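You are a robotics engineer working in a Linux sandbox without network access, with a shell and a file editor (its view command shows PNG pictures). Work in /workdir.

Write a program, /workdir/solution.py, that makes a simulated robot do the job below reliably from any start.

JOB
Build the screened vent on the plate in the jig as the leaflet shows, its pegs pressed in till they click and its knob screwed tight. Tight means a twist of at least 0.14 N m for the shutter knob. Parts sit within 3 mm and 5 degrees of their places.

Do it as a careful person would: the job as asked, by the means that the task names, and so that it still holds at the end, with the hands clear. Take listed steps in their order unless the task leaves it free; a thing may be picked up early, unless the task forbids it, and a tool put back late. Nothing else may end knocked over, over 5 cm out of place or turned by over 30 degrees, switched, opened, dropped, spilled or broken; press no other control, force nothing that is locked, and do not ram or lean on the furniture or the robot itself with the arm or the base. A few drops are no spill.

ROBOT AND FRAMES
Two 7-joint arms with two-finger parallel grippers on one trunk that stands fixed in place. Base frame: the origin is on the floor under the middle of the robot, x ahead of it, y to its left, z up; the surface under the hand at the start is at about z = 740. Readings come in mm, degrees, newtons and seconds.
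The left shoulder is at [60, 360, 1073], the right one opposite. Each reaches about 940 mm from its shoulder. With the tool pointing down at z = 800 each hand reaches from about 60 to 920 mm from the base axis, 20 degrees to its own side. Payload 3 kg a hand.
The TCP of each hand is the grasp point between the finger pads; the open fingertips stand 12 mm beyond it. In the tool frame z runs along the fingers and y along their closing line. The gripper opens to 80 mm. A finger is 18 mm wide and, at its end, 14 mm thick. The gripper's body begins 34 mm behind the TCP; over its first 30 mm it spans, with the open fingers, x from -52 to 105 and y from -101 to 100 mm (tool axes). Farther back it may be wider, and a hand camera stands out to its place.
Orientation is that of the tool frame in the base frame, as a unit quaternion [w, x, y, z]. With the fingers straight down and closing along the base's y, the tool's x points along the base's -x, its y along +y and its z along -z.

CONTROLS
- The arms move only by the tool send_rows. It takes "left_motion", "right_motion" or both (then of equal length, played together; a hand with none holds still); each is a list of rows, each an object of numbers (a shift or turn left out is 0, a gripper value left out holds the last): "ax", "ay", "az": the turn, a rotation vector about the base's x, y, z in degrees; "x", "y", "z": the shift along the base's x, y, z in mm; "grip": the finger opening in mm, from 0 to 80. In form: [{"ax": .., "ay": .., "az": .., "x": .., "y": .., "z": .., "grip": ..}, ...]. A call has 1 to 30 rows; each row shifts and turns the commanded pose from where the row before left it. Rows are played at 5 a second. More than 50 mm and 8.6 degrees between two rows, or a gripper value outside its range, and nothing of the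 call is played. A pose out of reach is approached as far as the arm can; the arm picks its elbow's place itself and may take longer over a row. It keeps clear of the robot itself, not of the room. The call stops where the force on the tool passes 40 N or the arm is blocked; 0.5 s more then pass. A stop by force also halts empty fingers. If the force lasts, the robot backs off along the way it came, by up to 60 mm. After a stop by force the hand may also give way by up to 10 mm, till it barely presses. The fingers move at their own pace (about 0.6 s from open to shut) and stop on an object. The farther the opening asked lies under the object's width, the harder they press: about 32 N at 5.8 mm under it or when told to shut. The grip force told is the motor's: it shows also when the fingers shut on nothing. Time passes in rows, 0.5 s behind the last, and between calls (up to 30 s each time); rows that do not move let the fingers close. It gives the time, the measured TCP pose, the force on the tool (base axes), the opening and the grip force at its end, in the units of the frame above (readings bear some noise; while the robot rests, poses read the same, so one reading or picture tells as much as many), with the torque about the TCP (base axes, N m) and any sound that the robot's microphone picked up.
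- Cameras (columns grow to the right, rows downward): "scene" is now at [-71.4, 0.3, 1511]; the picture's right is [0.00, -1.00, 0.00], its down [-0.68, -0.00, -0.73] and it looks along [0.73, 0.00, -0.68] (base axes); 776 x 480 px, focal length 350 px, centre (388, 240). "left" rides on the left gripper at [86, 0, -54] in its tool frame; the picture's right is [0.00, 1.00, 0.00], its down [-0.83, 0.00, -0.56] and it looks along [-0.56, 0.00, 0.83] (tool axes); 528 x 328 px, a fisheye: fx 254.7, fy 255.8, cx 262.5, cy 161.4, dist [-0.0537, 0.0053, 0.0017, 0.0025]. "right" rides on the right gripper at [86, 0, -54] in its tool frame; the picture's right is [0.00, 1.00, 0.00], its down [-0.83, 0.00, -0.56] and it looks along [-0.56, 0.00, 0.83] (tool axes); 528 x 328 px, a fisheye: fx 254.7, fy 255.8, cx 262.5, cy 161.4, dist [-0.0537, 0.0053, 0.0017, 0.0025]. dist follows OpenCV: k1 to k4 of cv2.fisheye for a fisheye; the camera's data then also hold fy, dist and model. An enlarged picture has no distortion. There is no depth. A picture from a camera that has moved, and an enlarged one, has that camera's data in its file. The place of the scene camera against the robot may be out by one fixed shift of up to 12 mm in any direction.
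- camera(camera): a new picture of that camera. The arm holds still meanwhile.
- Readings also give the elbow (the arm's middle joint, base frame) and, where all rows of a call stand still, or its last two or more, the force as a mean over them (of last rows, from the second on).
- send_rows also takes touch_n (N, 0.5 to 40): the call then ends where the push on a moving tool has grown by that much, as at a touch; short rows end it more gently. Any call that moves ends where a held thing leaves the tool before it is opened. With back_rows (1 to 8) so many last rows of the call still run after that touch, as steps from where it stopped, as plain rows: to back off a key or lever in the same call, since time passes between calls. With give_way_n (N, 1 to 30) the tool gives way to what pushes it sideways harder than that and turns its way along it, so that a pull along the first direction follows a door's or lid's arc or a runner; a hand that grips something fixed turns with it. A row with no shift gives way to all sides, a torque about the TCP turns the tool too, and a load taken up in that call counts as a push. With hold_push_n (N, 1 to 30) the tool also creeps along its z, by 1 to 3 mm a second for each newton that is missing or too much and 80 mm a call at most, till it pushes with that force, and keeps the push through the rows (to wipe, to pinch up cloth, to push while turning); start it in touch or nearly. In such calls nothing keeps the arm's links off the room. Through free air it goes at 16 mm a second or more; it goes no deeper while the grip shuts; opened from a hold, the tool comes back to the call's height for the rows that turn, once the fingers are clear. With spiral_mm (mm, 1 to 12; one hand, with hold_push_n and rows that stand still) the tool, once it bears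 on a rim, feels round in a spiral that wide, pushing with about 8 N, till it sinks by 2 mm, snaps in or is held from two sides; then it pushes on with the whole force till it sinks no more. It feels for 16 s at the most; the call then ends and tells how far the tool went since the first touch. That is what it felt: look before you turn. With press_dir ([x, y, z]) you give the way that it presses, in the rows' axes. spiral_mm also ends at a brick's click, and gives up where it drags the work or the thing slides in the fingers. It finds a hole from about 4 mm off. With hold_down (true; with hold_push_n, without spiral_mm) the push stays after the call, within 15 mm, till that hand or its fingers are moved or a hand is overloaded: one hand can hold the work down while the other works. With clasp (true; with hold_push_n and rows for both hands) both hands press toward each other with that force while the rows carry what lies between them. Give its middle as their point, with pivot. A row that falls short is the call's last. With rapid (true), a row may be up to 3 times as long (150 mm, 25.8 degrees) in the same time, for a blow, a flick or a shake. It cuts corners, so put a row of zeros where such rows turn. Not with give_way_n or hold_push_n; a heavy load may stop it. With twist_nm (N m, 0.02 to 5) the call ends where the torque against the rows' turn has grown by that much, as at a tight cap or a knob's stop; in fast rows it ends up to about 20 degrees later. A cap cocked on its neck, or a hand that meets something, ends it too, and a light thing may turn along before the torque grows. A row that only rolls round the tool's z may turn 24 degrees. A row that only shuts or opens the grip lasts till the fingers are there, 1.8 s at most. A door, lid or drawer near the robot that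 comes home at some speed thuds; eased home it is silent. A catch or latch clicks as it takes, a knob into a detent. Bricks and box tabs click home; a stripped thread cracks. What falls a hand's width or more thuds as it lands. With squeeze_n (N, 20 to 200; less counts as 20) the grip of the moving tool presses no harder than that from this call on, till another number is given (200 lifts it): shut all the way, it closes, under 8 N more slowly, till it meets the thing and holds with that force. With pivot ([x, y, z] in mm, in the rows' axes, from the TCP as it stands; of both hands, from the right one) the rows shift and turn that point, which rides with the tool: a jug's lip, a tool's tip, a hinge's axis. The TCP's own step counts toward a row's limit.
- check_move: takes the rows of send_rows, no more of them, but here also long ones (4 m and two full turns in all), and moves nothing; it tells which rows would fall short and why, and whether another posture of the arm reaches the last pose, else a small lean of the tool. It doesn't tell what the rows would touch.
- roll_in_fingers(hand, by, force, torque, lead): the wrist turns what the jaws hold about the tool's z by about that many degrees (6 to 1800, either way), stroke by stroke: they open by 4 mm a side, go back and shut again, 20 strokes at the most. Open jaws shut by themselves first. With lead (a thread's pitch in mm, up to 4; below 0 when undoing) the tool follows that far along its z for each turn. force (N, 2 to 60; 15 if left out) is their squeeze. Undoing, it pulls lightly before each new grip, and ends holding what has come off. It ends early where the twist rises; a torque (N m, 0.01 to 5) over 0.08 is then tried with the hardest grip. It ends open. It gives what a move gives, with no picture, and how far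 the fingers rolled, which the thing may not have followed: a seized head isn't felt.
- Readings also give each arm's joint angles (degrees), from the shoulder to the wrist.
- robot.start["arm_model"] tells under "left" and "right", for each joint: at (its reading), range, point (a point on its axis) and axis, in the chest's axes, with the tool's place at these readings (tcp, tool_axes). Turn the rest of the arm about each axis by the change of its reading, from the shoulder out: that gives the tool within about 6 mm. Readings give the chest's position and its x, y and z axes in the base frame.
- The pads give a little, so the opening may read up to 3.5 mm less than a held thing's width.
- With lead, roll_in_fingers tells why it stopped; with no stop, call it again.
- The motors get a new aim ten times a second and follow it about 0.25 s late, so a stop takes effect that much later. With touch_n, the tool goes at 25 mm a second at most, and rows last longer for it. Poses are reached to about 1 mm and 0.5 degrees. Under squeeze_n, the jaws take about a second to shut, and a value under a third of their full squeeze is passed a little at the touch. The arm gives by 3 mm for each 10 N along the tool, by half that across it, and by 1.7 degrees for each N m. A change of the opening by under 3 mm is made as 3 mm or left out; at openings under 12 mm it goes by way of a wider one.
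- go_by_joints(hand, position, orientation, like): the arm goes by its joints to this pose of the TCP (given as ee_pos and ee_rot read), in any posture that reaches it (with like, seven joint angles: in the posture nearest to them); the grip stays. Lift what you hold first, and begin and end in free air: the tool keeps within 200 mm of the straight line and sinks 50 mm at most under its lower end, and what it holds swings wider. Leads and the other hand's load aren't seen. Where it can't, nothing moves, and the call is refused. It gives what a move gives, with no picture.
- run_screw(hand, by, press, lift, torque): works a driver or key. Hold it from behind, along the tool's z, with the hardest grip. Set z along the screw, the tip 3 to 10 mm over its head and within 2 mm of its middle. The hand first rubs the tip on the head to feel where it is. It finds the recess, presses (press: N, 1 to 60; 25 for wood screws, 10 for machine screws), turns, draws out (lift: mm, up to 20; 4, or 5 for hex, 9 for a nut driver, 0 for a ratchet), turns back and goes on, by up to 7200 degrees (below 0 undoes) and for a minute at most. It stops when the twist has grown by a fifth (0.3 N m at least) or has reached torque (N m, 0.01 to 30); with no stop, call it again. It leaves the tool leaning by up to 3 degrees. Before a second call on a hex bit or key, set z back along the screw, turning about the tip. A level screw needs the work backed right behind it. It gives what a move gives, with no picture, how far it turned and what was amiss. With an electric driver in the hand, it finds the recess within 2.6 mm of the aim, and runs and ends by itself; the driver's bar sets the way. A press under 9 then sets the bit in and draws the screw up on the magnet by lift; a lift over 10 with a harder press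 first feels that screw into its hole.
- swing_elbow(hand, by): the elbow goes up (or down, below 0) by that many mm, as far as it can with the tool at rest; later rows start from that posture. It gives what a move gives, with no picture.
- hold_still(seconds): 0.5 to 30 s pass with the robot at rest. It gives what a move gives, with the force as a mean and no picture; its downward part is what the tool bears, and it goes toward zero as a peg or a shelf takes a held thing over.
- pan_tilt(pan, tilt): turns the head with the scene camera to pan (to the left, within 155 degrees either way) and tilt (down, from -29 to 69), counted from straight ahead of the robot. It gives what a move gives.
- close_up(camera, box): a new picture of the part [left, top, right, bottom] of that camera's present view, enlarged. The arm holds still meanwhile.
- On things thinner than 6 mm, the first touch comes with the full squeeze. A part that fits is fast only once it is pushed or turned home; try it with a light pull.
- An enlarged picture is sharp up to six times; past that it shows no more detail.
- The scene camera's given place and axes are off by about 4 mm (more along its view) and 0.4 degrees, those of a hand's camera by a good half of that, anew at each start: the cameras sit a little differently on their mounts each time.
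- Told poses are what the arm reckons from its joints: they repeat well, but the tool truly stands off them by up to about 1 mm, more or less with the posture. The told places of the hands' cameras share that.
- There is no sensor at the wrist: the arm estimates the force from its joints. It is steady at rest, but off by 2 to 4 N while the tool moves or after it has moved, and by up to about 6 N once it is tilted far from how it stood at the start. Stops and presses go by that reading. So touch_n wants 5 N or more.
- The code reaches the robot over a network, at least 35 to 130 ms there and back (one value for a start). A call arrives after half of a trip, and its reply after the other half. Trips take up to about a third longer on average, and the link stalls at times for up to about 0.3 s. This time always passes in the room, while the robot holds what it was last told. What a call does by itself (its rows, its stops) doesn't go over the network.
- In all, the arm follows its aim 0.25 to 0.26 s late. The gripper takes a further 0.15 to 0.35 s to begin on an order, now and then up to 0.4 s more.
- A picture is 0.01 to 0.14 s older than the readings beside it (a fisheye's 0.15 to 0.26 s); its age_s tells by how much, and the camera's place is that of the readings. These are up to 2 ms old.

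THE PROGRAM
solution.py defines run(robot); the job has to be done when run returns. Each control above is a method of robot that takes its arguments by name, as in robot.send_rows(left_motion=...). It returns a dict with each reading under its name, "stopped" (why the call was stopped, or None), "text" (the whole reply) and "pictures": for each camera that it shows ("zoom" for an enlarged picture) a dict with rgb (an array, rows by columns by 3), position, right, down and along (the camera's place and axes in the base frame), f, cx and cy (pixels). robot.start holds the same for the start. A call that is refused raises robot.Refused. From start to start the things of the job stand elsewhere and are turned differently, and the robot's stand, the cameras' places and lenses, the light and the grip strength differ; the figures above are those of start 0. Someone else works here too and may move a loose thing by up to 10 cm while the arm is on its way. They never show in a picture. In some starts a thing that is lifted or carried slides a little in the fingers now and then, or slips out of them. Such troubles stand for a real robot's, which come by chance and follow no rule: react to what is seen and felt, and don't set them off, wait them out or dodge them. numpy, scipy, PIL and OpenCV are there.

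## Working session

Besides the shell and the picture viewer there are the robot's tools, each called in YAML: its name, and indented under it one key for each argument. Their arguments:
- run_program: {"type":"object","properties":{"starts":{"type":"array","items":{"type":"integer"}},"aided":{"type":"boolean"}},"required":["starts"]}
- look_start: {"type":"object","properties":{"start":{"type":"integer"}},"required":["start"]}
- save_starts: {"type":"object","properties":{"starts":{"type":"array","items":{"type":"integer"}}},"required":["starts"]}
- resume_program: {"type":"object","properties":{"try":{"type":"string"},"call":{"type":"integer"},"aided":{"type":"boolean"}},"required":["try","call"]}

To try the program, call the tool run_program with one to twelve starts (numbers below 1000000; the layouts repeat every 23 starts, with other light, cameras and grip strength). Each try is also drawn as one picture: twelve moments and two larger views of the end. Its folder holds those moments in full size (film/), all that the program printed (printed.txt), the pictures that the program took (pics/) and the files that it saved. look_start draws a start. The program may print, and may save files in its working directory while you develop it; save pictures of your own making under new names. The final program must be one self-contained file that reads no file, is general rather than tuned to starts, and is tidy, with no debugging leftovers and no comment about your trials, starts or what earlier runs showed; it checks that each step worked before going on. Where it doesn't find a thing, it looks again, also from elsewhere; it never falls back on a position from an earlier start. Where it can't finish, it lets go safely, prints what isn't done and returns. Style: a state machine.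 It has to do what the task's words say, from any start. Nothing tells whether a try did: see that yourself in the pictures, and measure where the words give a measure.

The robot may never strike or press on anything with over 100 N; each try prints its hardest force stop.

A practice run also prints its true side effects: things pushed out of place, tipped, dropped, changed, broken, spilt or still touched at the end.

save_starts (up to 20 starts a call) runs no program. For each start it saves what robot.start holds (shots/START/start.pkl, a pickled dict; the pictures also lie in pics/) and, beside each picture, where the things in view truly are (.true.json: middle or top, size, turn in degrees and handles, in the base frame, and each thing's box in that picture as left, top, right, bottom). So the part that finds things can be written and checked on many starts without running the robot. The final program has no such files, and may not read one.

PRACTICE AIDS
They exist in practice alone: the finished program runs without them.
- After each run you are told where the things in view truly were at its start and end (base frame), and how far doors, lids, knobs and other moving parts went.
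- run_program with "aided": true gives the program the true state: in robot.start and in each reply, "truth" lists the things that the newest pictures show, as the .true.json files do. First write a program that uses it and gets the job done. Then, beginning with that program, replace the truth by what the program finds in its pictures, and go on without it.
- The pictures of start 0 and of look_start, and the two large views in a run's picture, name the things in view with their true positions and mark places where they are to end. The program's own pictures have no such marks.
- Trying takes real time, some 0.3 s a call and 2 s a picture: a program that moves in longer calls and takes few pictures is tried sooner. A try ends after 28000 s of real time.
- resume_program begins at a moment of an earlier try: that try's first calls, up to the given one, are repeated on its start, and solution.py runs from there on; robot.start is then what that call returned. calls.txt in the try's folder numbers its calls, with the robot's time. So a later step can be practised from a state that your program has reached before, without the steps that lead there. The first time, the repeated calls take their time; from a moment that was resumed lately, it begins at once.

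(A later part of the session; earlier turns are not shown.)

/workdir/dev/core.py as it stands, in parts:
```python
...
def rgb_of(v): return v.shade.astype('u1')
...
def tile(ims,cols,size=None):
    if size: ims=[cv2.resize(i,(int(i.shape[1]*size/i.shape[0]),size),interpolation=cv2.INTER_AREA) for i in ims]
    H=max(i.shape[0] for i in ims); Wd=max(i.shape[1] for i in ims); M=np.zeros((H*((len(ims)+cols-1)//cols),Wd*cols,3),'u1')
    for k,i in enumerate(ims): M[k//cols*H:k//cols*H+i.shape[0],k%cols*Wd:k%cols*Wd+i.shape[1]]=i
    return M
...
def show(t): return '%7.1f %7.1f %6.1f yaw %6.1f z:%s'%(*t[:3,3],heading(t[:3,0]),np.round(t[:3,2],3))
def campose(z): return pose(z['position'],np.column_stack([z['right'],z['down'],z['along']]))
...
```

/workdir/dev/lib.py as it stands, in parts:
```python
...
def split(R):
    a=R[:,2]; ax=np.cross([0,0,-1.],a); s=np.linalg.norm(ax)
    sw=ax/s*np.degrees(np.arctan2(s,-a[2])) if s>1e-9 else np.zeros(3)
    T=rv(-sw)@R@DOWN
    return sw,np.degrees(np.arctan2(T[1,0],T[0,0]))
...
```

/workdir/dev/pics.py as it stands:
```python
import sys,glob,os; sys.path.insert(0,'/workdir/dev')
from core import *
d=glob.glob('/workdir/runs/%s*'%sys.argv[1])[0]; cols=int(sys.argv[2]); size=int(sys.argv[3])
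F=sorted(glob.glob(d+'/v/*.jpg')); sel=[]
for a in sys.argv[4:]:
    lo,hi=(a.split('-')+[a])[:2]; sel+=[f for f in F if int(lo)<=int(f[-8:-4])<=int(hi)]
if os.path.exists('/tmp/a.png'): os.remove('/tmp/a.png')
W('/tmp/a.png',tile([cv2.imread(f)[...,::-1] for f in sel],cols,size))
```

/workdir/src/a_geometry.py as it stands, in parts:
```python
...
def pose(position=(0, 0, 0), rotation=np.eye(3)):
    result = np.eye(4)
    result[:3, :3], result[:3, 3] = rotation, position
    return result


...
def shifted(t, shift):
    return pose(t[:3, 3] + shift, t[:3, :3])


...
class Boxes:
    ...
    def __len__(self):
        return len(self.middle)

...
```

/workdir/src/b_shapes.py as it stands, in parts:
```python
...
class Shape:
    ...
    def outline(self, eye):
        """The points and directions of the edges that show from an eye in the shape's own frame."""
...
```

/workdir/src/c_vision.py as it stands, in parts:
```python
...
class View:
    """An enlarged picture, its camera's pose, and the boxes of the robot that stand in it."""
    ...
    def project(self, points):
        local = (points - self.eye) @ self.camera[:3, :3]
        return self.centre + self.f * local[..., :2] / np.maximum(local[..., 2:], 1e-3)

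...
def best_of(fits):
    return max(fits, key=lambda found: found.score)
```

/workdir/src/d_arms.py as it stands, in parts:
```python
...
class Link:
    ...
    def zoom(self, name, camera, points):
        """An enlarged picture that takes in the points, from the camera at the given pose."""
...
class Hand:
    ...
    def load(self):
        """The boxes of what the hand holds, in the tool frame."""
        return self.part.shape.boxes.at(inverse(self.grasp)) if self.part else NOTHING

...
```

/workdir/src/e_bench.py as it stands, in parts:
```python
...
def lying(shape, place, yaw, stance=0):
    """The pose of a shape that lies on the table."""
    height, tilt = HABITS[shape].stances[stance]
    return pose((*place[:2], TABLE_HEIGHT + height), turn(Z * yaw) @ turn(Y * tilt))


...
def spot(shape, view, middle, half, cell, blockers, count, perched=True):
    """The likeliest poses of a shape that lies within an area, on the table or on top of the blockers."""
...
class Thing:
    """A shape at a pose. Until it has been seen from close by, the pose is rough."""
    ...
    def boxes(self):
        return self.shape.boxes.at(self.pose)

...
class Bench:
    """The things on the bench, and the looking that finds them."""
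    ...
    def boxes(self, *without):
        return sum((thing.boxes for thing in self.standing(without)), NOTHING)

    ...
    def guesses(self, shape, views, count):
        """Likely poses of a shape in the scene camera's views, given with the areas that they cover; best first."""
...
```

View /tmp/a.png

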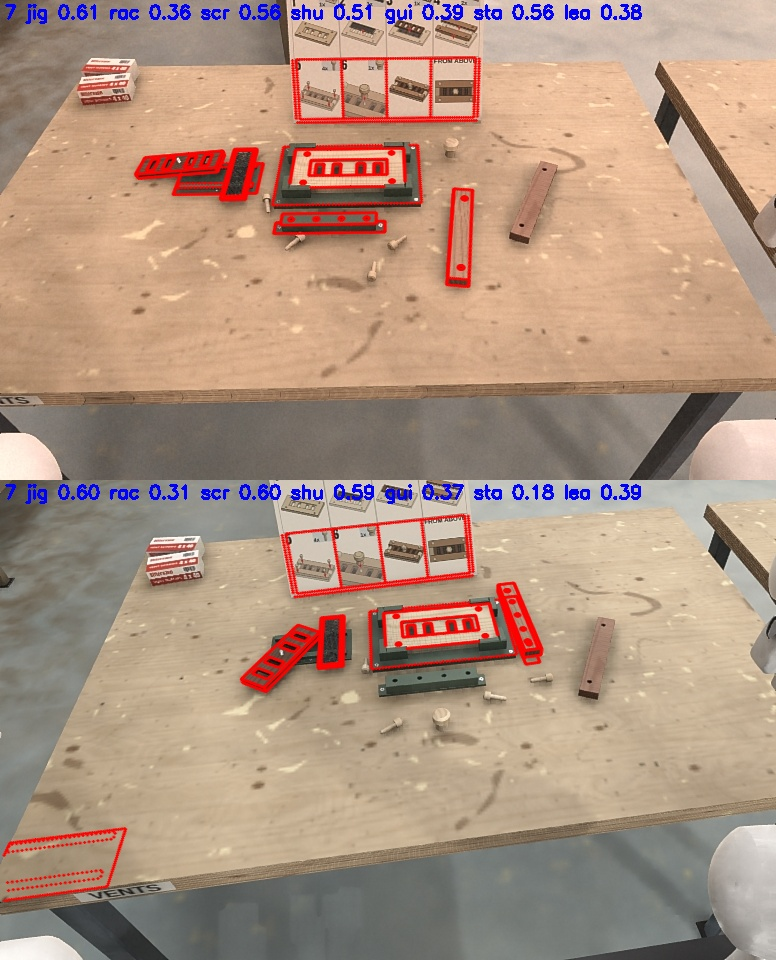

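```bash
mkdir -p /tmp/w && cd /tmp/w && ls /workdir/runs/029_start6/pics | sed -n 10,22p; cat > t1.py <<'E'
import sys,json; sys.path.insert(0,'/workdir/dev')
from core import *
from PIL import Image
def loadpic(run,n):
    import glob
    f=glob.glob('/workdir/runs/%s/pics/%03d_zoom.json'%(run,n))[0]
    z=json.load(open(f)); z['rgb']=np.array(Image.open(f[:-4]+'png').convert('RGB')); return z
for run in ('029_start6','029_start9'):
    z=loadpic(run,7); v=View(z,campose(z))
    res=spot(GUIDE,v,WORK_MIDDLE,WORK_HALF,3.0,NOTHING,30,perched=False)
    for s,t in res[:30]:
        f=fit(GUIDE,t,[v],NOTHING,(6,6,0,0,0,5),6)
        print(run,round(s,3),show(t)[:34],round(f.score,2),round(f.share,2))
E
python3 t1.py 2>&1 | head -70; grep -i guide /workdir/shots/6/pics/*scene*.true.json | head -3; python3 -c "
import json,glob
for f in glob.glob('/workdir/shots/6/**/*scene*.true.json',recursive=True):
    for t in json.load(open(f)) if isinstance(json.load(open(f)),list) else json.load(open(f))['things']: print({k:t[k] for k in t if k in ('name','centre','size','yaw')})
"
```

```text
003_zoom.png
006_zoom.json
006_zoom.png
007_zoom.json
007_zoom.png
008_zoom.json
008_zoom.png
011_zoom.json
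011_zoom.png
013_zoom.json
013_zoom.png
018_zoom.json
018_zoom.png
029_start6 0.168   796.0  -177.0  740.0 yaw   48.0  0.07 0.23
029_start6 0.168   802.0  -171.0  740.0 yaw   48.0  0.11 0.22
029_start6 0.167   787.0  -186.0  740.0 yaw   48.0  0.04 0.21
029_start6 0.166   814.0  -156.0  740.0 yaw   48.0  0.12 0.28
029_start6 0.164   820.0  -150.0  740.0 yaw   48.0  0.12 0.28
029_start6 0.161   829.0  -141.0  740.0 yaw   48.0  0.07 0.27
029_start6 0.159   775.0  -201.0  740.0 yaw   48.0  0.03 0.14
029_start6 0.156   769.0  -207.0  740.0 yaw   48.0  0.05 0.14
029_start6 0.151   709.0  -246.0  740.0 yaw   36.0  0.13 0.27
029_start6 0.15   718.0  -237.0  740.0 yaw   36.0  0.13 0.27
029_start6 0.143   730.0  -312.0  740.0 yaw   21.0  0.08 0.08
029_start6 0.142   736.0  -306.0  740.0 yaw   18.0  0.06 0.05
029_start6 0.142   742.0  -303.0  740.0 yaw   18.0  0.06 0.05
029_start6 0.14   742.0  -309.0  740.0 yaw   21.0  0.07 0.08
029_start6 0.137   742.0  -339.0  740.0 yaw    3.0  0.07 0.06
029_start6 0.136   736.0  -318.0  740.0 yaw   15.0  0.06 0.05
029_start6 0.134   847.0  -120.0  740.0 yaw   48.0  0.07 0.27
029_start6 0.134   757.0  -297.0  740.0 yaw   15.0  0.08 0.07
029_start6 0.132   742.0  -237.0  740.0 yaw   48.0  0.05 0.09
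029_start6 0.13   757.0  -303.0  740.0 yaw   21.0  0.07 0.08
029_start6 0.128   751.0  -336.0  740.0 yaw    3.0  0.09 0.08
029_start6 0.128   724.0  -285.0  740.0 yaw   33.0  0.03 0.03
029_start6 0.126   739.0  -330.0  740.0 yaw   15.0  0.07 0.07
029_start6 0.125   724.0  -255.0  740.0 yaw   48.0  0.04 0.07
029_start6 0.125   730.0  -282.0  740.0 yaw   33.0  0.02 0.03
029_start6 0.12   715.0  -321.0  740.0 yaw   27.0  0.12 0.2
029_start6 0.12   721.0  -321.0  740.0 yaw   24.0  0.12 0.2
029_start6 0.119   751.0  -324.0  740.0 yaw    0.0  0.08 0.07
029_start6 0.118   739.0  -276.0  740.0 yaw   33.0  0.03 0.03
029_start6 0.118   757.0  -312.0  740.0 yaw    9.0  0.09 0.07
029_start9 0.248   844.0  -255.0  740.0 yaw    3.0  0.14 0.19
029_start9 0.223   853.0  -255.0  740.0 yaw    3.0  0.12 0.16
029_start9 0.213   829.0  -258.0  740.0 yaw    3.0  0.07 0.11
029_start9 0.208   874.0  -255.0  740.0 yaw    3.0  0.09 0.15
029_start9 0.194   928.0  -252.0  740.0 yaw    3.0  0.09 0.15
029_start9 0.192   814.0  -258.0  740.0 yaw    3.0  0.1 0.14
029_start9 0.19   919.0  -252.0  740.0 yaw    3.0  0.1 0.17
029_start9 0.189   844.0  -243.0  740.0 yaw    0.0  0.28 0.36
029_start9 0.184   919.0  -243.0  740.0 yaw    9.0  0.11 0.2
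029_start9 0.184   925.0  -243.0  740.0 yaw    9.0  0.09 0.16
029_start9 0.177   862.0  -249.0  740.0 yaw    6.0  0.13 0.3
029_start9 0.174   874.0  -249.0  740.0 yaw    6.0  0.13 0.3
029_start9 0.173   829.0  -243.0  740.0 yaw    0.0  0.19 0.28
029_start9 0.172   940.0  -240.0  740.0 yaw   12.0  0.1 0.14
029_start9 0.172   943.0  -252.0  740.0 yaw    3.0  0.11 0.15
029_start9 0.171   907.0  -246.0  740.0 yaw    9.0  0.1 0.16
029_start9 0.171   844.0  -270.0  740.0 yaw   12.0  0.06 0.06
029_start9 0.17   886.0  -249.0  740.0 yaw    6.0  0.07 0.17
029_start9 0.164   862.0  -243.0  740.0 yaw    0.0  0.13 0.3
029_start9 0.162   826.0  -294.0  740.0 yaw    0.0  0.13 0.15
029_start9 0.157   709.0  -213.0  740.0 yaw   51.0  0.1 0.15
029_start9 0.153   850.0  -228.0  740.0 yaw  177.0  0.09 0.16
029_start9 0.153   844.0  -228.0  740.0 yaw  177.0  0.15 0.17
029_start9 0.151   817.0  -294.0  740.0 yaw    0.0  0.13 0.15
029_start9 0.15   811.0  -243.0  740.0 yaw    0.0  0.17 0.26
029_start9 0.148   856.0  -270.0  740.0 yaw   15.0  0.05 0.05
029_start9 0.148   826.0  -270.0  740.0 yaw   15.0  0.05 0.05
029_start9 0.146   805.0  -294.0  740.0 yaw    0.0  0.1 0.12
029_start9 0.143   730.0  -186.0  740.0 yaw   51.0  0.07 0.09
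029_start9 0.142   721.0  -198.0  740.0 yaw   51.0  0.09 0.1
{"time_s": 0.0, "things": [{"name": "insect screen", "centre": [810.0, 288.0, 756.0], "size": [150.0, 46.0, 5.0], "yaw": 0.0, "tilt": 0, "foot_top_z": [754.0, 759.0], "box": [285, 204, 306, 233]}, {"name": "slotted shutter", "centre": [839.0, 412.0, 764.0], "size": [170.0, 54.0, 22.0], "yaw": 86.0, "tilt": 8, "foot_top_z": [740.0, 787.0], "box": [237, 205, 287, 220]}, {"name": "rebated guide", "centre": [641.0, -137.0, 749.0], "size": [220.0, 36.0, 18.0], "yaw": 172.0, "tilt": 0, "foot_top_z": [740.0, 758.0], "box": [415, 227, 429, 282]}, {"name": "rebated guide", "centre": [728.0, -289.0, 749.0], "size": [220.0, 36.0, 18.0], "yaw": -25.0, "tilt": 0, "foot_top_z": [740.0, 758.0], "box": [450, 211, 478, 258]}, {"name": "headed peg", "centre": [730.0, 223.0, 747.0], "size": [16.0, 16.0, 42.0], "yaw": 104.0, "tilt": 82, "foot_top_z": [734.0, 759.0], "box": [309, 230, 314, 241]}, {"name": "headed peg", "centre": [631.0, 160.0, 747.0], "size": [16.0, 16.0, 42.0], "yaw": -169.0, "tilt": 82, "foot_top_z": [734.0, 759.0], "box": [322, 252, 334, 262]}, {"name": "headed peg", "centre": [627.0, -24.0, 747.0], "size": [16.0, 16.0, 42.0], "yaw": -101.0, "tilt": 82, "foot_top_z": [734.0, 759.0], "box": [381, 253, 392, 262]}, {"name": "headed peg", "centre": [562.0, 19.0, 747.0], "size": [16.0, 16.0, 42.0], "yaw": -63.0, "tilt": 82, "foot_top_z": [734.0, 759.0], "box": [369, 268, 375, 280]}, {"name": "shutter knob", "centre": [878.0, -139.0, 758.0], "size": [31.0, 31.0, 37.0], "yaw": -147.0, "tilt": 0, "foot_top_z": [740.0, 777.0], "box": [413, 197, 421, 209]}, {"name": "vent plate", "centre": [810.0, 70.0, 760.0], "size": [220.0, 115.0, 16.0], "yaw": -90.0, "tilt": 0, "foot_top_z": [752.0, 768.0], "box": [325, 204, 391, 229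]}]}
{'name': 'insect screen', 'centre': [810.0, 288.0, 756.0], 'size': [150.0, 46.0, 5.0], 'yaw': 0.0}
{'name': 'slotted shutter', 'centre': [839.0, 412.0, 764.0], 'size': [170.0, 54.0, 22.0], 'yaw': 86.0}
{'name': 'rebated guide', 'centre': [641.0, -137.0, 749.0], 'size': [220.0, 36.0, 18.0], 'yaw': 172.0}
{'name': 'rebated guide', 'centre': [728.0, -289.0, 749.0], 'size': [220.0, 36.0, 18.0], 'yaw': -25.0}
{'name': 'headed peg', 'centre': [730.0, 223.0, 747.0], 'size': [16.0, 16.0, 42.0], 'yaw': 104.0}
{'name': 'headed peg', 'centre': [631.0, 160.0, 747.0], 'size': [16.0, 16.0, 42.0], 'yaw': -169.0}
{'name': 'headed peg', 'centre': [627.0, -24.0, 747.0], 'size': [16.0, 16.0, 42.0], 'yaw': -101.0}
{'name': 'headed peg', 'centre': [562.0, 19.0, 747.0], 'size': [16.0, 16.0, 42.0], 'yaw': -63.0}
{'name': 'shutter knob', 'centre': [878.0, -139.0, 758.0], 'size': [31.0, 31.0, 37.0], 'yaw': -147.0}
{'name': 'vent plate', 'centre': [810.0, 70.0, 760.0], 'size': [220.0, 115.0, 16.0], 'yaw': -90.0}
```

```bash
cd /tmp/w && sed -i 's/loadpic(run,7)/loadpic(run,6)/; s/res\[:30\]/res[:14]/' t1.py && python3 t1.py 2>&1 | head -70
```

```text
029_start6 0.026   622.0  -564.0  740.0 yaw   87.0  0.07 0.38
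029_start6 0.025   610.0  -564.0  740.0 yaw   90.0  0.05 0.39
029_start6 0.024   637.0  -564.0  740.0 yaw   87.0  0.0 0.01
029_start6 0.023   592.0   564.0  740.0 yaw   90.0  0.0 0.0
029_start6 0.022   598.0  -567.0  740.0 yaw   96.0  0.03 0.22
029_start6 0.022   574.0   567.0  740.0 yaw   84.0  0.0 0.0
029_start6 0.021   661.0  -564.0  740.0 yaw   87.0  0.0 0.0
029_start6 0.021   619.0   564.0  740.0 yaw   90.0  0.0 0.0
029_start6 0.02   676.0  -564.0  740.0 yaw   87.0  0.0 0.0
029_start6 0.019   562.0   570.0  740.0 yaw   78.0  0.0 0.0
029_start6 0.013   685.0   570.0  740.0 yaw  102.0  0.0 0.0
029_start6 0.006   718.0   579.0  740.0 yaw  114.0  0.0 0.0
029_start6 0.001   733.0   573.0  740.0 yaw   99.0  0.0 0.0
029_start6 0.001   739.0   576.0  740.0 yaw  102.0  0.0 0.0
029_start9 0.003   652.0  -579.0  740.0 yaw   81.0  0.01 0.01
029_start9 0.003   643.0  -579.0  740.0 yaw   87.0  0.0 0.01
029_start9 0.003   634.0  -570.0  740.0 yaw   93.0  0.01 0.01
029_start9 0.003   631.0  -579.0  740.0 yaw   96.0  0.01 0.01
029_start9 0.002   658.0  -576.0  740.0 yaw   78.0  0.01 0.01
029_start9 0.002   694.0  -567.0  740.0 yaw   87.0  0.0 0.0
029_start9 0.002   625.0  -573.0  740.0 yaw   99.0  0.01 0.01
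029_start9 0.002   661.0  -570.0  740.0 yaw  105.0  0.0 0.0
029_start9 0.002   688.0  -567.0  740.0 yaw   90.0  0.0 0.0
029_start9 0.002   682.0  -567.0  740.0 yaw   93.0  0.0 0.0
029_start9 0.002   607.0  -576.0  740.0 yaw   96.0  0.01 0.02
029_start9 0.002   727.0  -573.0  740.0 yaw   75.0  0.0 0.0
029_start9 0.002   673.0  -567.0  740.0 yaw   99.0  0.0 0.0
029_start9 0.002   664.0   564.0  740.0 yaw   96.0  0.0 0.0
```

```bash
cd /tmp/w && for f in $(ls /workdir/runs/029_start6/pics/*zoom.json | head -12); do python3 -c "
import json,sys; z=json.load(open('$f')); print('$f'[-14:],z['position'],round(z['f']))"; done; head -20 /workdir/runs/029_start6/calls.txt | cut -c1-150
```

```text
/002_zoom.json [294.5, 539.8, 1034.6] 1058
/003_zoom.json [294.5, 539.8, 1034.6] 1065
/006_zoom.json [294.3, -540.4, 1035.5] 1058
/007_zoom.json [294.3, -540.3, 1035.5] 1065
/008_zoom.json [-72.9, -1.9, 1508.3] 581
/011_zoom.json [808.7, 144.1, 1140.7] 500
/013_zoom.json [733.7, 229.2, 1121.6] 472
/018_zoom.json [718.4, -153.4, 1006.3] 438
/020_zoom.json [662.7, -220.6, 1017.6] 454
/025_zoom.json [724.3, 119.7, 984.8] 459
/027_zoom.json [676.8, 180.2, 989.4] 473
/029_zoom.json [842.8, 331.7, 1013.6] 407
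1 2.8 s send_rows
2 2.8 s close_up
3 2.9 s close_up
4 6.4 s send_rows
5 6.4 s close_up
6 6.5 s close_up
7 6.9 s close_up
8 16.1 s send_rows
9 16.1 s close_up
10 18.2 s send_rows
11 18.3 s close_up
12 24.6 s send_rows
13 30.7 s send_rows
14 30.8 s close_up
15 33.0 s send_rows
16 33.0 s close_up
17 39.5 s send_rows
18 45.6 s send_rows
19 45.7 s close_up
20 47.4 s send_rows
```

```bash
cd /tmp/w && sed -i 's/loadpic(run,6)/loadpic(run,8)/' t1.py && python3 t1.py 2>&1 | head -70
```

```text
029_start6 0.405   868.0    81.0  740.0 yaw   90.0  0.33 0.38
029_start6 0.393   742.0    69.0  740.0 yaw   93.0  0.21 0.47
029_start6 0.389   736.0    51.0  740.0 yaw   90.0  0.33 0.47
029_start6 0.385   736.0    69.0  740.0 yaw   90.0  0.25 0.44
029_start6 0.379   742.0    96.0  740.0 yaw   87.0  0.1 0.44
029_start6 0.379   736.0   108.0  740.0 yaw   90.0  0.21 0.45
029_start6 0.371   742.0    81.0  740.0 yaw   93.0  0.15 0.47
029_start6 0.37   742.0   108.0  740.0 yaw   87.0  0.25 0.45
029_start6 0.368   748.0    81.0  740.0 yaw   90.0  0.13 0.47
029_start6 0.367   736.0   120.0  740.0 yaw   93.0  0.24 0.42
029_start6 0.365   862.0    81.0  740.0 yaw   90.0  0.41 0.44
029_start6 0.364   748.0    69.0  740.0 yaw   90.0  0.21 0.46
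029_start6 0.358   748.0    93.0  740.0 yaw   90.0  0.14 0.45
029_start6 0.345   748.0   108.0  740.0 yaw   90.0  0.25 0.43
029_start9 0.544   835.0  -249.0  740.0 yaw    3.0  0.37 0.48
029_start9 0.489   829.0  -216.0  740.0 yaw    0.0  0.22 0.37
029_start9 0.48   814.0  -216.0  740.0 yaw    0.0  0.25 0.38
029_start9 0.474   853.0  -249.0  740.0 yaw    3.0  0.28 0.43
029_start9 0.465   820.0  -249.0  740.0 yaw    3.0  0.27 0.43
029_start9 0.464   844.0  -216.0  740.0 yaw    0.0  0.19 0.36
029_start9 0.444   799.0  -216.0  740.0 yaw    0.0  0.22 0.32
029_start9 0.422   862.0  -216.0  740.0 yaw    0.0  0.17 0.34
029_start9 0.42   748.0   -69.0  740.0 yaw   87.0  0.21 0.49
029_start9 0.418   868.0  -249.0  740.0 yaw    3.0  0.28 0.43
029_start9 0.414   805.0  -249.0  740.0 yaw    3.0  0.21 0.4
029_start9 0.406   874.0   -84.0  740.0 yaw   90.0  0.29 0.33
029_start9 0.396   745.0  -123.0  740.0 yaw   87.0  0.27 0.43
029_start9 0.396   787.0  -216.0  740.0 yaw    0.0  0.22 0.32
```

```bash
cd /workdir && ls -la data | head -30; ls runs | tr '\n' ' '; nproc; free -g | head -2; python3 - <<'E'
import pickle
d=pickle.load(open('/workdir/data/0.pkl','rb')); print(d.keys()); print({k:(v if k!='rgb' else v.shape) for k,v in d['wide'].items()}); print(len(d['tiles']))
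E
```

```text
total 182424
drwxr-xr-x 2 agent agent     4096 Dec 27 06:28 .
drwxr-xr-x 9 agent agent     4096 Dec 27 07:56 ..
-rw-r--r-- 1 agent agent 23452402 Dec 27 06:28 0.pkl
-rw-r--r-- 1 agent agent 23452402 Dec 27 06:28 24.pkl
-rw-r--r-- 1 agent agent 23452402 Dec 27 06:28 26.pkl
-rw-r--r-- 1 agent agent 22615352 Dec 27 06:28 27.pkl
-rw-r--r-- 1 agent agent 23452402 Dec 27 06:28 28.pkl
-rw-r--r-- 1 agent agent 23452402 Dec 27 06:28 30.pkl
-rw-r--r-- 1 agent agent 23452402 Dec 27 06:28 34.pkl
-rw-r--r-- 1 agent agent 23452402 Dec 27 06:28 41.pkl
002_start0 003_start0 004_start0 005_start0 006_start0 008_start0 009_start24 009_start26 009_start27 009_start28 009_start30 009_start34 009_start41 010_start0 011_start0 012_start0 013_start0 014_start0 015_start0 016_start0 017_start0 018_start0 019_start0 020_start0 021_start0 022_start0 023_start0 024_start0 025_start0 026_start0 027_start0 028_start1 028_start2 028_start3 028_start4 029_start3 029_start5 029_start6 029_start7 029_start8 029_start9 2
               total        used        free      shared  buff/cache   available
Mem:               3           0           3           0           0           3
dict_keys(['tiles', 'wide', 'truth', 'looks', 'fingers'])
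{'position': array([-7.140e+01,  3.000e-01,  1.511e+03]), 'right': array([ 0.0038, -1.    ,  0.    ]), 'down': array([-0.6814, -0.0026, -0.7319]), 'along': array([ 0.7319,  0.0028, -0.6814]), 'f': 635.6, 'cx': 387.1, 'cy': 218.2, 'age_s': 0.038, 'rgb': (480, 776, 3), 'hand': 'scene'}
8
```

```bash
cd /tmp/w && cat > wide.py <<'E'
import sys,json,glob,time; sys.path.insert(0,'/workdir/dev')
import core
from core import *
from PIL import Image
core.log=lambda *a:None
def truth_of(s):
    f=glob.glob('/workdir/shots/%d/**/*scene*.true.json'%(s%23),recursive=True)[0]
    return json.load(open(f))['things']
def wides():
    for f in sorted(glob.glob('/workdir/data/*.pkl')):
        s=int(f.split('/')[-1][:-4]); yield 'd%d'%s,s,pickle.load(open(f,'rb'))['wide']
    for d in sorted(glob.glob('/workdir/runs/0[2-9][0-9]_start*')):
        if int(d.split('/')[-1][:3])<28: continue
        for f in sorted(glob.glob(d+'/pics/*zoom.json'))[:7]:
            z=json.load(open(f))
            if z['position'][2]>1400:
                z['rgb']=np.array(Image.open(f[:-4]+'png').convert('RGB')); yield d.split('/')[-1],int(d.split('start')[1]),z; break
E
cat > t2.py <<'E'
from wide import *
for name,s,z in wides():
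    v=View(z,campose(z)); T=truth_of(s)
    b=Bench.__new__(Bench); b.things=[]; b.hands=[]
    views=[(v,WORK_MIDDLE,WORK_HALF)]
    for sh in (JIG,RACK,SCREEN,SHUTTER): b.things+=[Thing(sh,t) for t in b.guesses(sh,views,1)]
    off=b.things[0].pose[:3,3]-[t for t in T if 'plate' in t['name']][0]['centre']; off[2]=0
    G=[np.array(t['centre'][:2])+off[:2] for t in T if 'guide' in t['name']]
    t0=time.time(); bl=b.boxes()
    res=spot(GUIDE,v,WORK_MIDDLE,WORK_HALF,3.0,bl,60,perched=False); t1=time.time()
    out=[]
    for k,(sc,t) in enumerate(res):
        f=fit(GUIDE,t,[v],bl,(6,6,0,0,0,5),6); d=[np.linalg.norm(f.pose[:2,3]-g) for g in G]
        out.append((sc*f.score,k,sc,f.score,int(np.argmin(d)) if min(d)<15 else -1))
    txt=''
    for g in (0,1,-1):
        o=[x for x in out if x[4]==g]
        txt+=' | %2d: '%g+('rank %2d det %.2f fit %.2f'%max(o)[1:4] if o else 'none                   ')
    print('%-12s'%name,txt,'%.1f %.1f'%(t1-t0,time.time()-t1))
E
python3 t2.py
```

```text
d0            |  0: rank  2 det 0.36 fit 0.37 |  1: rank  0 det 0.39 fit 0.40 | -1: rank 10 det 0.32 fit 0.36 0.2 0.4
d24           |  0: rank  5 det 0.39 fit 0.38 |  1: rank  0 det 0.51 fit 0.41 | -1: rank  2 det 0.46 fit 0.32 0.3 0.5
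d26           |  0: rank  0 det 0.44 fit 0.44 |  1: rank  6 det 0.35 fit 0.49 | -1: rank  1 det 0.40 fit 0.30 0.2 0.5Traceback (most recent call last):
  File "/tmp/w/t2.py", line 7, in <module>
    off=b.things[0].pose[:3,3]-[t for t in T if 'plate' in t['name']][0]['centre']; off[2]=0
                               ~~~~~~~~~~~~~~~~~~~~~~~~~~~~~~~~~~~~~~^^^
IndexError: list index out of range
```

```bash
cd /tmp/w && python3 - <<'E'
from wide import *
for s in range(20):
    try: print(s,[t['name'].split()[-1] for t in truth_of(s)].__len__(),[t['centre'][1] for t in truth_of(s) if 'plate' in t['name']],end='; ')
    except Exception as e: print(s,'none',end='; ')
E
sed -i "s/^    off=.*/    P=[t for t in T if 'plate' in t['name']]; off=b.things[0].pose[:3,3]-P[0]['centre'] if P else np.zeros(3); off[2]=0/; s/min(d)<15/min(d)<(15 if P else 30)/" t2.py; python3 t2.py
```

```text
0 10 [-30.0]; 1 10 [-30.0]; 2 10 [70.0]; 3 10 [-30.0]; 4 9 []; 5 10 [-30.0]; 6 10 [70.0]; 7 10 [-30.0]; 8 10 [-30.0]; 9 10 [-80.0]; 10 10 [70.0]; 11 10 [-80.0]; 12 9 []; 13 10 [-30.0]; 14 9 []; 15 10 [-80.0]; 16 10 [-30.0]; 17 10 [70.0]; 18 10 [70.0]; 19 10 [-30.0]; d0            |  0: rank  2 det 0.36 fit 0.37 |  1: rank  0 det 0.39 fit 0.40 | -1: rank 10 det 0.32 fit 0.36 0.3 0.5
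d24           |  0: rank  5 det 0.39 fit 0.38 |  1: rank  0 det 0.51 fit 0.41 | -1: rank  2 det 0.46 fit 0.32 0.2 0.5
d26           |  0: rank  0 det 0.44 fit 0.44 |  1: rank  6 det 0.35 fit 0.49 | -1: rank  1 det 0.40 fit 0.30 0.2 0.5
d27           |  0: rank  1 det 0.51 fit 0.42 |  1: rank  0 det 0.59 fit 0.50 | -1: rank 15 det 0.33 fit 0.32 0.3 0.5
d28           |  0: rank  5 det 0.36 fit 0.41 |  1: rank  0 det 0.49 fit 0.43 | -1: rank  1 det 0.48 fit 0.31 0.2 0.5
d30           |  0: rank  0 det 0.50 fit 0.42 |  1: rank  1 det 0.47 fit 0.36 | -1: rank  2 det 0.47 fit 0.28 0.2 0.5
d34           |  0: rank  8 det 0.32 fit 0.37 |  1: rank  0 det 0.49 fit 0.41 | -1: rank  9 det 0.31 fit 0.35 0.2 0.4
d41           |  0: rank  0 det 0.51 fit 0.42 |  1: rank  3 det 0.42 fit 0.45 | -1: rank  1 det 0.46 fit 0.29 0.2 0.4
028_start1    |  0: rank  5 det 0.40 fit 0.39 |  1: rank  0 det 0.50 fit 0.43 | -1: rank  1 det 0.48 fit 0.30 0.2 0.4
028_start2    |  0: rank  0 det 0.52 fit 0.39 |  1: rank  1 det 0.51 fit 0.46 | -1: rank  2 det 0.46 fit 0.37 0.2 0.4
028_start3    |  0: rank  0 det 0.43 fit 0.40 |  1: rank  6 det 0.36 fit 0.47 | -1: rank 11 det 0.34 fit 0.32 0.2 0.4
028_start4    |  0: rank  1 det 0.51 fit 0.38 |  1: rank  0 det 0.58 fit 0.48 | -1: rank  5 det 0.43 fit 0.24 0.2 0.5
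029_start3    |  0: rank  0 det 0.43 fit 0.40 |  1: rank  6 det 0.35 fit 0.47 | -1: rank  1 det 0.38 fit 0.28 0.2 0.4
029_start5    |  0: rank  5 det 0.38 fit 0.39 |  1: rank  0 det 0.52 fit 0.43 | -1: rank  1 det 0.50 fit 0.31 0.2 0.4
029_start6    |  0: rank  2 det 0.31 fit 0.39 |  1: rank 15 det 0.24 fit 0.31 | -1: rank  1 det 0.34 fit 0.27 0.2 0.4
029_start7    |  0: rank  0 det 0.52 fit 0.42 |  1: rank  2 det 0.47 fit 0.36 | -1: rank  1 det 0.47 fit 0.31 0.2 0.4
029_start8    |  0: rank  2 det 0.40 fit 0.39 |  1: rank  4 det 0.38 fit 0.41 | -1: rank  8 det 0.36 fit 0.35 0.2 0.4
029_start9    |  0: rank  0 det 0.54 fit 0.37 |  1: rank 59 det 0.19 fit 0.26 | -1: rank 10 det 0.36 fit 0.37 0.2 0.4
```

```bash
cd /tmp/w && cat > t3.py <<'E'
from wide import *
ims=[]
for name,s,z in wides():
    if name not in('029_start6','029_start9'): continue
    v=View(z,campose(z)); T=[t for t in truth_of(s) if 'guide' in t['name']][1]
    t=lying(GUIDE,T['centre'],T['yaw'])
    f=best_of(fit(GUIDE,shifted(t,(a,b,0)),[v],NOTHING,(6,6,0,0,0,5),6) for a in (-10,0,10,20) for b in (-10,0,10)); print(show(f.pose),f.score,T['centre'])
    u=v.project(t[:3,3]).astype(int); im=rgb_of(v); K=6
    crop=lambda im:cv2.resize(im[u[1]-60:u[1]+60,u[0]-45:u[0]+45],None,fx=K,fy=K,interpolation=cv2.INTER_CUBIC)
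    a=crop(im); b=a.copy(); p,w=v.outline(GUIDE,f.pose,NOTHING)
    for q in (v.project(p)-(u-[45,60]))*K: cv2.circle(b,(int(q[0]),int(q[1])),1,(0,255,0),-1)
    ims+=[b,crop(np.dstack([v.field[...,1]*255]*3).astype('u1'))]
W('/tmp/a.png',tile(ims,4,480))
E
python3 t3.py
```

```text
  724.7  -273.8  740.0 yaw  -24.8 z:[ 0. -0.  1.] 0.3358106236059253 [728.0, -289.0, 749.0]
  698.3  -378.7  740.0 yaw  -26.5 z:[ 0. -0.  1.] 0.28220370998245586 [697.0, -378.0, 749.0]
```

View /tmp/a.png

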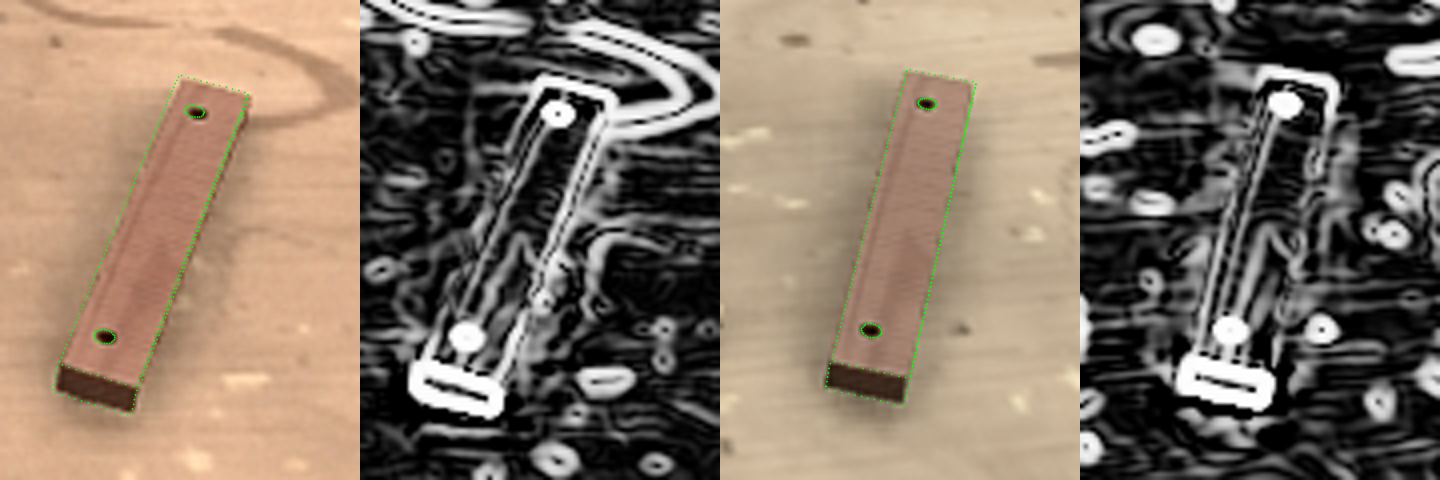

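```bash
cd /workdir && dev/st 029_start8; dev/st 029_start7; dev/st 029_start5; grep -E "stroke " runs/029_start8/log.txt | awk '{print $1,$3,$4,$5,$6,$7,$8,$12,$13,$14}' | tr '\n' ';' | cut -c1-2500
```

```text
029_start8: 0:SURVEY 68:SCREEN 92 107 120 125:SHUTTER 148 153:CLEAR [T170] 171 171:FAR_GUIDE 215 222:NEAR_GUIDE [T247] 248 288 293:PEGS 346 358 363 385 397 403 425 438 443 [T456] 457 478 490 496 496:KNOB 522 527:TIGHTEN 643:CHECK 663 683 [T689] 689 [T693] 693 [T697] 697 [T701] 701 [T705] 705 [T709] 709 [T713] 713 [T717] 
029_start7: 0:SURVEY 102:SCREEN 128 142 147:SHUTTER 171 177:CLEAR [T184] 185 [T189] 190 [T194] 195 [T199] 200 [T204] 205 [T209] 210 [T214] 215 [T219] 220 [T224] 
029_start5: 0:SURVEY 74:SCREEN 130 137:SHUTTER 177 184:CLEAR 202 222 222:FAR_GUIDE 254 261:NEAR_GUIDE 293 298:PEGS 318 330 335 357 369 375 [T403] 410 435 445 450 489 500 505 505:KNOB 529 536:TIGHTEN 655:CHECK 670 
534 0 100 [810.0, -31.0, 802.0] yaw-150.0 [810.0, -31.0, 779.0];538 1 100 [810.0, -32.0, 802.0] yaw111.0 [810.0, -32.0, 779.0];542 2 100 [810.0, -32.0, 802.0] yaw11.0 [810.0, -32.0, 779.0];547 3 100 [811.0, -31.0, 801.0] yaw-88.0 [811.0, -31.0, 779.0];552 4 100 [811.0, -31.0, 802.0] yaw171.0 [811.0, -31.0, 779.0];557 5 100 [811.0, -32.0, 801.0] yaw71.0 [811.0, -32.0, 780.0];562 6 100 [811.0, -33.0, 801.0] yaw-29.0 [811.0, -33.0, 779.0];567 7 100 [811.0, -31.0, 801.0] yaw-129.0 [811.0, -31.0, 779.0];572 8 100 [811.0, -31.0, 801.0] yaw131.0 [811.0, -31.0, 779.0];577 9 100 [812.0, -30.0, 801.0] yaw31.0 [811.0, -30.0, 780.0];582 10 100 [811.0, -30.0, 800.0] yaw-68.0 [811.0, -30.0, 779.0];587 11 100 [812.0, -29.0, 800.0] yaw-169.0 [811.0, -29.0, 780.0];592 12 100 [812.0, -29.0, 800.0] yaw92.0 [811.0, -29.0, 780.0];597 13 100 [812.0, -29.0, 800.0] yaw-10.0 [811.0, -29.0, 780.0];602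 14 100 [812.0, -29.0, 800.0] yaw-110.0 [811.0, -29.0, 780.0];607 15 100 [812.0, -29.0, 799.0] yaw150.0 [811.0, -28.0, 780.0];612 16 100 [812.0, -28.0, 799.0] yaw50.0 [811.0, -28.0, 780.0];617 17 100 [812.0, -28.0, 799.0] yaw-50.0 [811.0, -28.0, 780.0];622 18 100 [812.0, -26.0, 799.0] yaw-150.0 [811.0, -26.0, 780.0];627 19 100 [812.0, -27.0, 799.0] yaw110.0 [811.0, -27.0, 781.0];632 20 100 [812.0, -27.0, 798.0] yaw9.0 [811.0, -27.0, 781.0];637 21 73 [810.0, -27.0, 797.0] yaw-44.0 [810.0, -27.0, 780.0];641 22 6 [810.0, -27.0, 797.0] yaw-50.0 [810.0, -27.0, 779.0];
```

```bash
cd /workdir && dev/lg 029_start8 643 693 | head -60 | cut -c1-200
```

```text
 0 STATE SURVEY
 643 STATE CHECK
 648 holds Fit 0.47/0.54 <809.4 -28.6 766.8 y89.6> [0.8 3.5 0.4] [810.0, -27.0, 779.0] yaw-91.0 tilt0 [768.0, 790.0]
 648 plan_at <810.3 -28.8 767.7 y89.6> [shutter<810.3 -28.8 767.7 y89.6>, knob<809.6 -33.5 784.3 y-0.1>]
 651 = see_thing Fit 0.60/0.64 <809.1 -27.9 767.8 y89.7> 
 652 > right 11 {'touch_n': 9} [808.3, -28.3, 811.4] F [1.2, -1.0, -3.4] T [0.15, 0.19, 0.0] gap 42.5 
 654 = see_thing Fit 0.55/0.63 <811.1 -28.4 767.8 y89.8> 
 654 = see_thing Fit 0.64/0.72 <810.4 -34.8 768.0 y0.2> 
 654 slide lack -6.4 [810.0, -27.0, 779.0] yaw-91.0 tilt0 [768.0, 790.0]
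 655 > right 8 {'touch_n': 12} [808.3, -34.5, 811.1] F [0.8, -1.2, -4.1] T [0.08, 0.15, 0.08] gap 29.6 
 656 = see_thing Fit 0.14/0.13 <811.6 -28.7 767.7 y89.6> 
 656 = see_thing Fit 0.17/0.71 <810.2 -32.1 768.1 y0.3> 
 656 slide lack -3.4 [810.0, -33.0, 779.0] yaw-90.0 tilt0 [768.0, 790.0]
 657 > right 6 {'touch_n': 12} [808.3, -37.8, 810.9] F [0.0, -0.5, -4.1] T [0.11, 0.04, 0.03] gap 29.6 
 658 = see_thing Fit 0.12/0.12 <811.5 -29.6 767.6 y89.3> 
 658 = see_thing Fit 0.52/0.70 <810.2 -30.7 768.0 y0.2> 
 658 slide lack -1.1 [810.0, -36.0, 779.0] yaw-90.0 tilt0 [768.0, 790.0]
 659 > right 4 {'touch_n': 12} [808.1, -38.7, 811.0] F [0.0, -0.6, -3.8] T [0.14, 0.08, 0.04] gap 29.6 
 660 = see_thing Fit 0.12/0.11 <811.8 -33.3 767.6 y89.6> 
 660 = see_thing Fit 0.46/0.58 <810.4 -31.0 768.0 y0.1> 
 660 slide lack 2.3 [810.0, -37.0, 779.0] yaw-90.0 tilt0 [768.0, 790.0]
 661 > right 5 {'touch_n': 12} [808.2, -36.9, 811.0] F [0.1, -0.5, -2.9] T [0.0, -0.01, 0.04] gap 29.6 
 663 STATE CHECK
 668 holds Fit 0.53/0.61 <809.4 -37.2 767.0 y89.5> [1.2 5.7 0.2] [810.0, -36.0, 779.0] yaw-91.0 tilt0 [768.0, 790.0]
 668 plan_at <810.2 -37.5 768.0 y89.5> [shutter<810.2 -37.5 768.0 y89.5>, knob<809.6 -33.5 784.3 y-0.1>]
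 671 = see_thing Fit 0.66/0.63 <810.7 -37.0 768.0 y89.7> 
 672 > right 11 {'touch_n': 9} [809.2, -35.7, 811.0] F [0.3, -1.7, -1.3] T [0.05, -0.06, 0.1] gap 42.5 
 674 = see_thing Fit 0.60/0.57 <809.7 -36.5 767.9 y-269.7> 
 674 = see_thing Fit 0.61/0.63 <809.5 -31.5 767.8 y0.2> 
 674 slide lack 5.1 [810.0, -35.0, 779.0] yaw-90.0 tilt0 [768.0, 790.0]
 675 > right 7 {'touch_n': 12} [809.6, -30.9, 810.9] F [0.5, -0.6, -0.8] T [0.05, -0.02, 0.0] gap 29.6 
 676 = see_thing Fit 0.21/0.21 <809.8 -36.8 768.1 y-270.0> 
 676 = see_thing Fit 0.61/0.63 <809.2 -31.5 767.9 y0.0> 
 676 slide lack 5.4 [810.0, -31.0, 779.0] yaw-90.0 tilt0 [768.0, 790.0]
 677 > right 7 {'touch_n': 12} [809.5, -25.3, 811.2] F [1.5, -0.5, -1.5] T [0.0, 0.07, 0.12] gap 29.6 
 678 = see_thing Fit 0.11/0.14 <809.9 -39.5 768.3 y-269.8> 
 678 = see_thing Fit 0.60/0.62 <809.4 -31.5 768.0 y0.0> 
 678 slide lack 8.1 [810.0, -25.0, 779.0] yaw-90.0 tilt0 [768.0, 790.0]
 679 > right 9 {'touch_n': 12} [809.7, -17.4, 811.0] F [-1.1, -2.0, 0.0] T [0.18, -0.07, 0.14] gap 29.6 
 680 = see_thing Fit 0.24/0.21 <810.2 -36.2 768.3 y89.9> 
 680 = see_thing Fit 0.65/0.68 <809.7 -31.5 768.0 y0.2> 
 680 slide lack 4.7 [810.0, -17.0, 779.0] yaw-90.0 tilt0 [768.0, 790.0]
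 681 > right 7 {'touch_n': 12} [809.4, -13.6, 811.0] F [0.0, -0.7, -0.3] T [0.06, -0.08, 0.08] gap 29.6 
 683 STATE CHECK
 689 holds Fit 0.23/0.25 <808.3 -31.2 767.2 y89.8> [1.7 0.8 0.4] [810.0, -12.0, 779.0] yaw-90.0 tilt0 [768.0, 790.0]
 689 TROUBLE the shutter is not seen in its place
 689 STATE CHECK
 693 holds Fit 0.26/0.26 <808.3 -31.2 768.5 y89.7> [2. 0.7 1.6] [810.0, -12.0, 779.0] yaw-90.0 tilt0 [768.0, 790.0]
 693 TROUBLE the shutter is not seen in its place
 693 STATE CHECK
```

```bash
cd /workdir && dev/lg 029_start7 36 102 | grep -E "adopt|seen|False" | cut -c1-210 | head -50; dev/lg 029_start7 177 190 | head -14
```

```text
 36 seen Fit 0.68/0.66 <808.9 230.1 739.2 y-270.0> both Fit 0.69/0.67 <808.8 229.9 739.1 y-270.0> None
 45 adopt knob <579.3 -42.6 740.0 y0.0>
 49 seen Fit 0.68/0.70 <580.3 -42.1 739.2 y-0.0> both Fit 0.60/0.62 <580.4 -42.0 739.8 y-0.0> [582.0, -42.0, 758.0] yaw150.0 tilt0 [740.0, 777.0]
 49 adopt peg <604.1 91.6 748.0 y-0.9 z[0.99, -0.02, 0.16]>
 54 seen Fit 0.69/0.74 <604.8 91.6 747.6 y-1.7 z[0.99, -0.03, 0.14]> both Fit 0.61/0.66 <605.2 91.6 749.0 y-1.7 z[0.99, -0.03, 0.14]> [592.0, 92.0, 747.0] yaw123.0 tilt82 [734.0, 759.0]
 54 adopt peg <543.1 -179.6 748.0 y-131.6 z[-0.65, -0.73, 0.19]>
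 59 seen Fit 0.57/0.60 <543.9 -177.2 748.7 y-128.2 z[-0.61, -0.78, 0.14]> both Fit 0.61/0.63 <543.7 -177.1 748.4 y-128.2 z[-0.61, -0.78, 0.14]> [555.0, -166.0, 747.0] yaw107.0 tilt82 [734.0,
 59 adopt peg <568.6 90.2 748.0 y-176.0 z[-0.98, -0.07, 0.2]>
 62 = False 
 62 = False 
 62 adopt peg <657.1 -106.8 748.0 y-92.0 z[-0.04, -0.99, 0.1]>
 65 = False 
 65 = False 
 65 adopt peg <814.6 156.6 748.0 y-185.7 z[-0.99, 0.1, 0.11]>
 70 seen Fit 0.36/0.55 <794.1 158.6 758.0 y-89.3 z[0.01, -0.99, 0.14]> both Fit 0.23/0.30 <792.8 157.7 752.0 y-88.8 z[0.02, -0.99, 0.14]> [713.0, 83.0, 752.0] yaw165.0 tilt103 [737.0, 766.0]
 70 = False 
 70 = False 
 70 adopt peg <581.3 92.8 748.0 y-183.2 z[-0.99, 0.06, 0.13]>
 70 = False 
 78 adopt peg <607.9 85.1 765.3 y-6.3 z[0.96, -0.11, 0.27]>
 82 seen Fit 0.56/0.59 <606.9 91.8 753.7 y-2.5 z[0.98, -0.04, 0.18]> both Fit 0.57/0.61 <605.7 91.9 750.8 y-1.7 z[0.99, -0.03, 0.14]> [592.0, 92.0, 747.0] yaw123.0 tilt82 [734.0, 759.0]
 82 = False 
 87 adopt peg <548.1 -177.3 758.1 y-130.1 z[-0.64, -0.76, 0.14]>
 87 = False 
 90 adopt peg <706.3 95.3 748.5 y-243.7 z[-0.44, 0.88, -0.19]>
 94 seen Fit 0.55/0.59 <705.0 95.4 747.4 y-242.9 z[-0.45, 0.87, -0.22]> both Fit 0.51/0.54 <705.1 95.5 748.4 y-243.1 z[-0.44, 0.87, -0.21]> [713.0, 83.0, 752.0] yaw165.0 tilt103 [737.0, 766.
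 94 adopt peg <705.2 96.1 746.5 y-251.0 z[-0.32, 0.94, 0.14]>
 94 = False 
 97 adopt peg <919.4 -148.2 741.4 y-71.4 z[0.32, -0.94, 0.14]>
 102 seen Fit 0.60/0.63 <918.3 -150.3 746.7 y-71.1 z[0.32, -0.93, 0.19]> both Fit 0.56/0.60 <918.2 -150.2 747.7 y-70.7 z[0.33, -0.93, 0.14]> [915.0, -137.0, 747.0] yaw14.0 tilt82 [733.0, 760
 0 STATE SURVEY
 177 holds Fit 0.73/0.73 <807.3 -30.6 766.2 y-269.9> [0.5 0.4 0.4] [809.0, -31.0, 779.0] yaw-90.0 tilt0 [768.0, 790.0]
 177 STATE CLEAR
 177 search knob 1 [807.7, -30.7, 762.6]
 177 sweep knob 1 [807.7, -30.7, 762.6]
 177 search peg 4 [807.7, -30.7, 762.6]
 177 sweep peg 4 [807.7, -30.7, 762.6]
 184 seen Fit 0.56/0.60 <705.0 95.1 747.2 y-242.7 z[-0.45, 0.86, -0.23]> both Fit 0.51/0.53 <705.1 95.2 747.5 y-242.8 z[-0.45, 0.86, -0.23]> [713.0, 83.0, 752.0] yaw165.0 tilt103 [737.0, 766
 184 = plan_by_stages Plan inf None gNone op0 goalNone 
 184 TROUBLE the peg cannot be taken where it lies
 185 STATE CLEAR
 185 search knob 1 [807.7, -30.7, 762.6]
 185 sweep knob 1 [807.7, -30.7, 762.6]
 185 search peg 4 [807.7, -30.7, 762.6]
```

```bash
cd /workdir && python3 dev/pics.py 029_start7 3 500 7 92-94 99-102; python3 - <<'E'
import cv2,numpy as np,glob
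F=['/workdir/runs/029_start7/pics/'+f for f in sorted(__import__('os').listdir('/workdir/runs/029_start7/pics')) if f.endswith('zoom.png')]
import json
sel=[f for f in F if json.load(open(f[:-3]+'json'))['position'][2]>1400][0]
a=cv2.imread(sel)[60:330,200:600]
v=sorted(glob.glob('/workdir/runs/029_start7/v/*.jpg')); 
g=lambda lo,hi:[cv2.imread(f) for f in v if lo<=int(f[-8:-4])<=hi]
ims=[cv2.resize(a,(782,528))]+g(94,94)+g(102,102)
cv2.imwrite('/tmp/a.png',np.hstack(ims))
E
```

```text
(no output)
```

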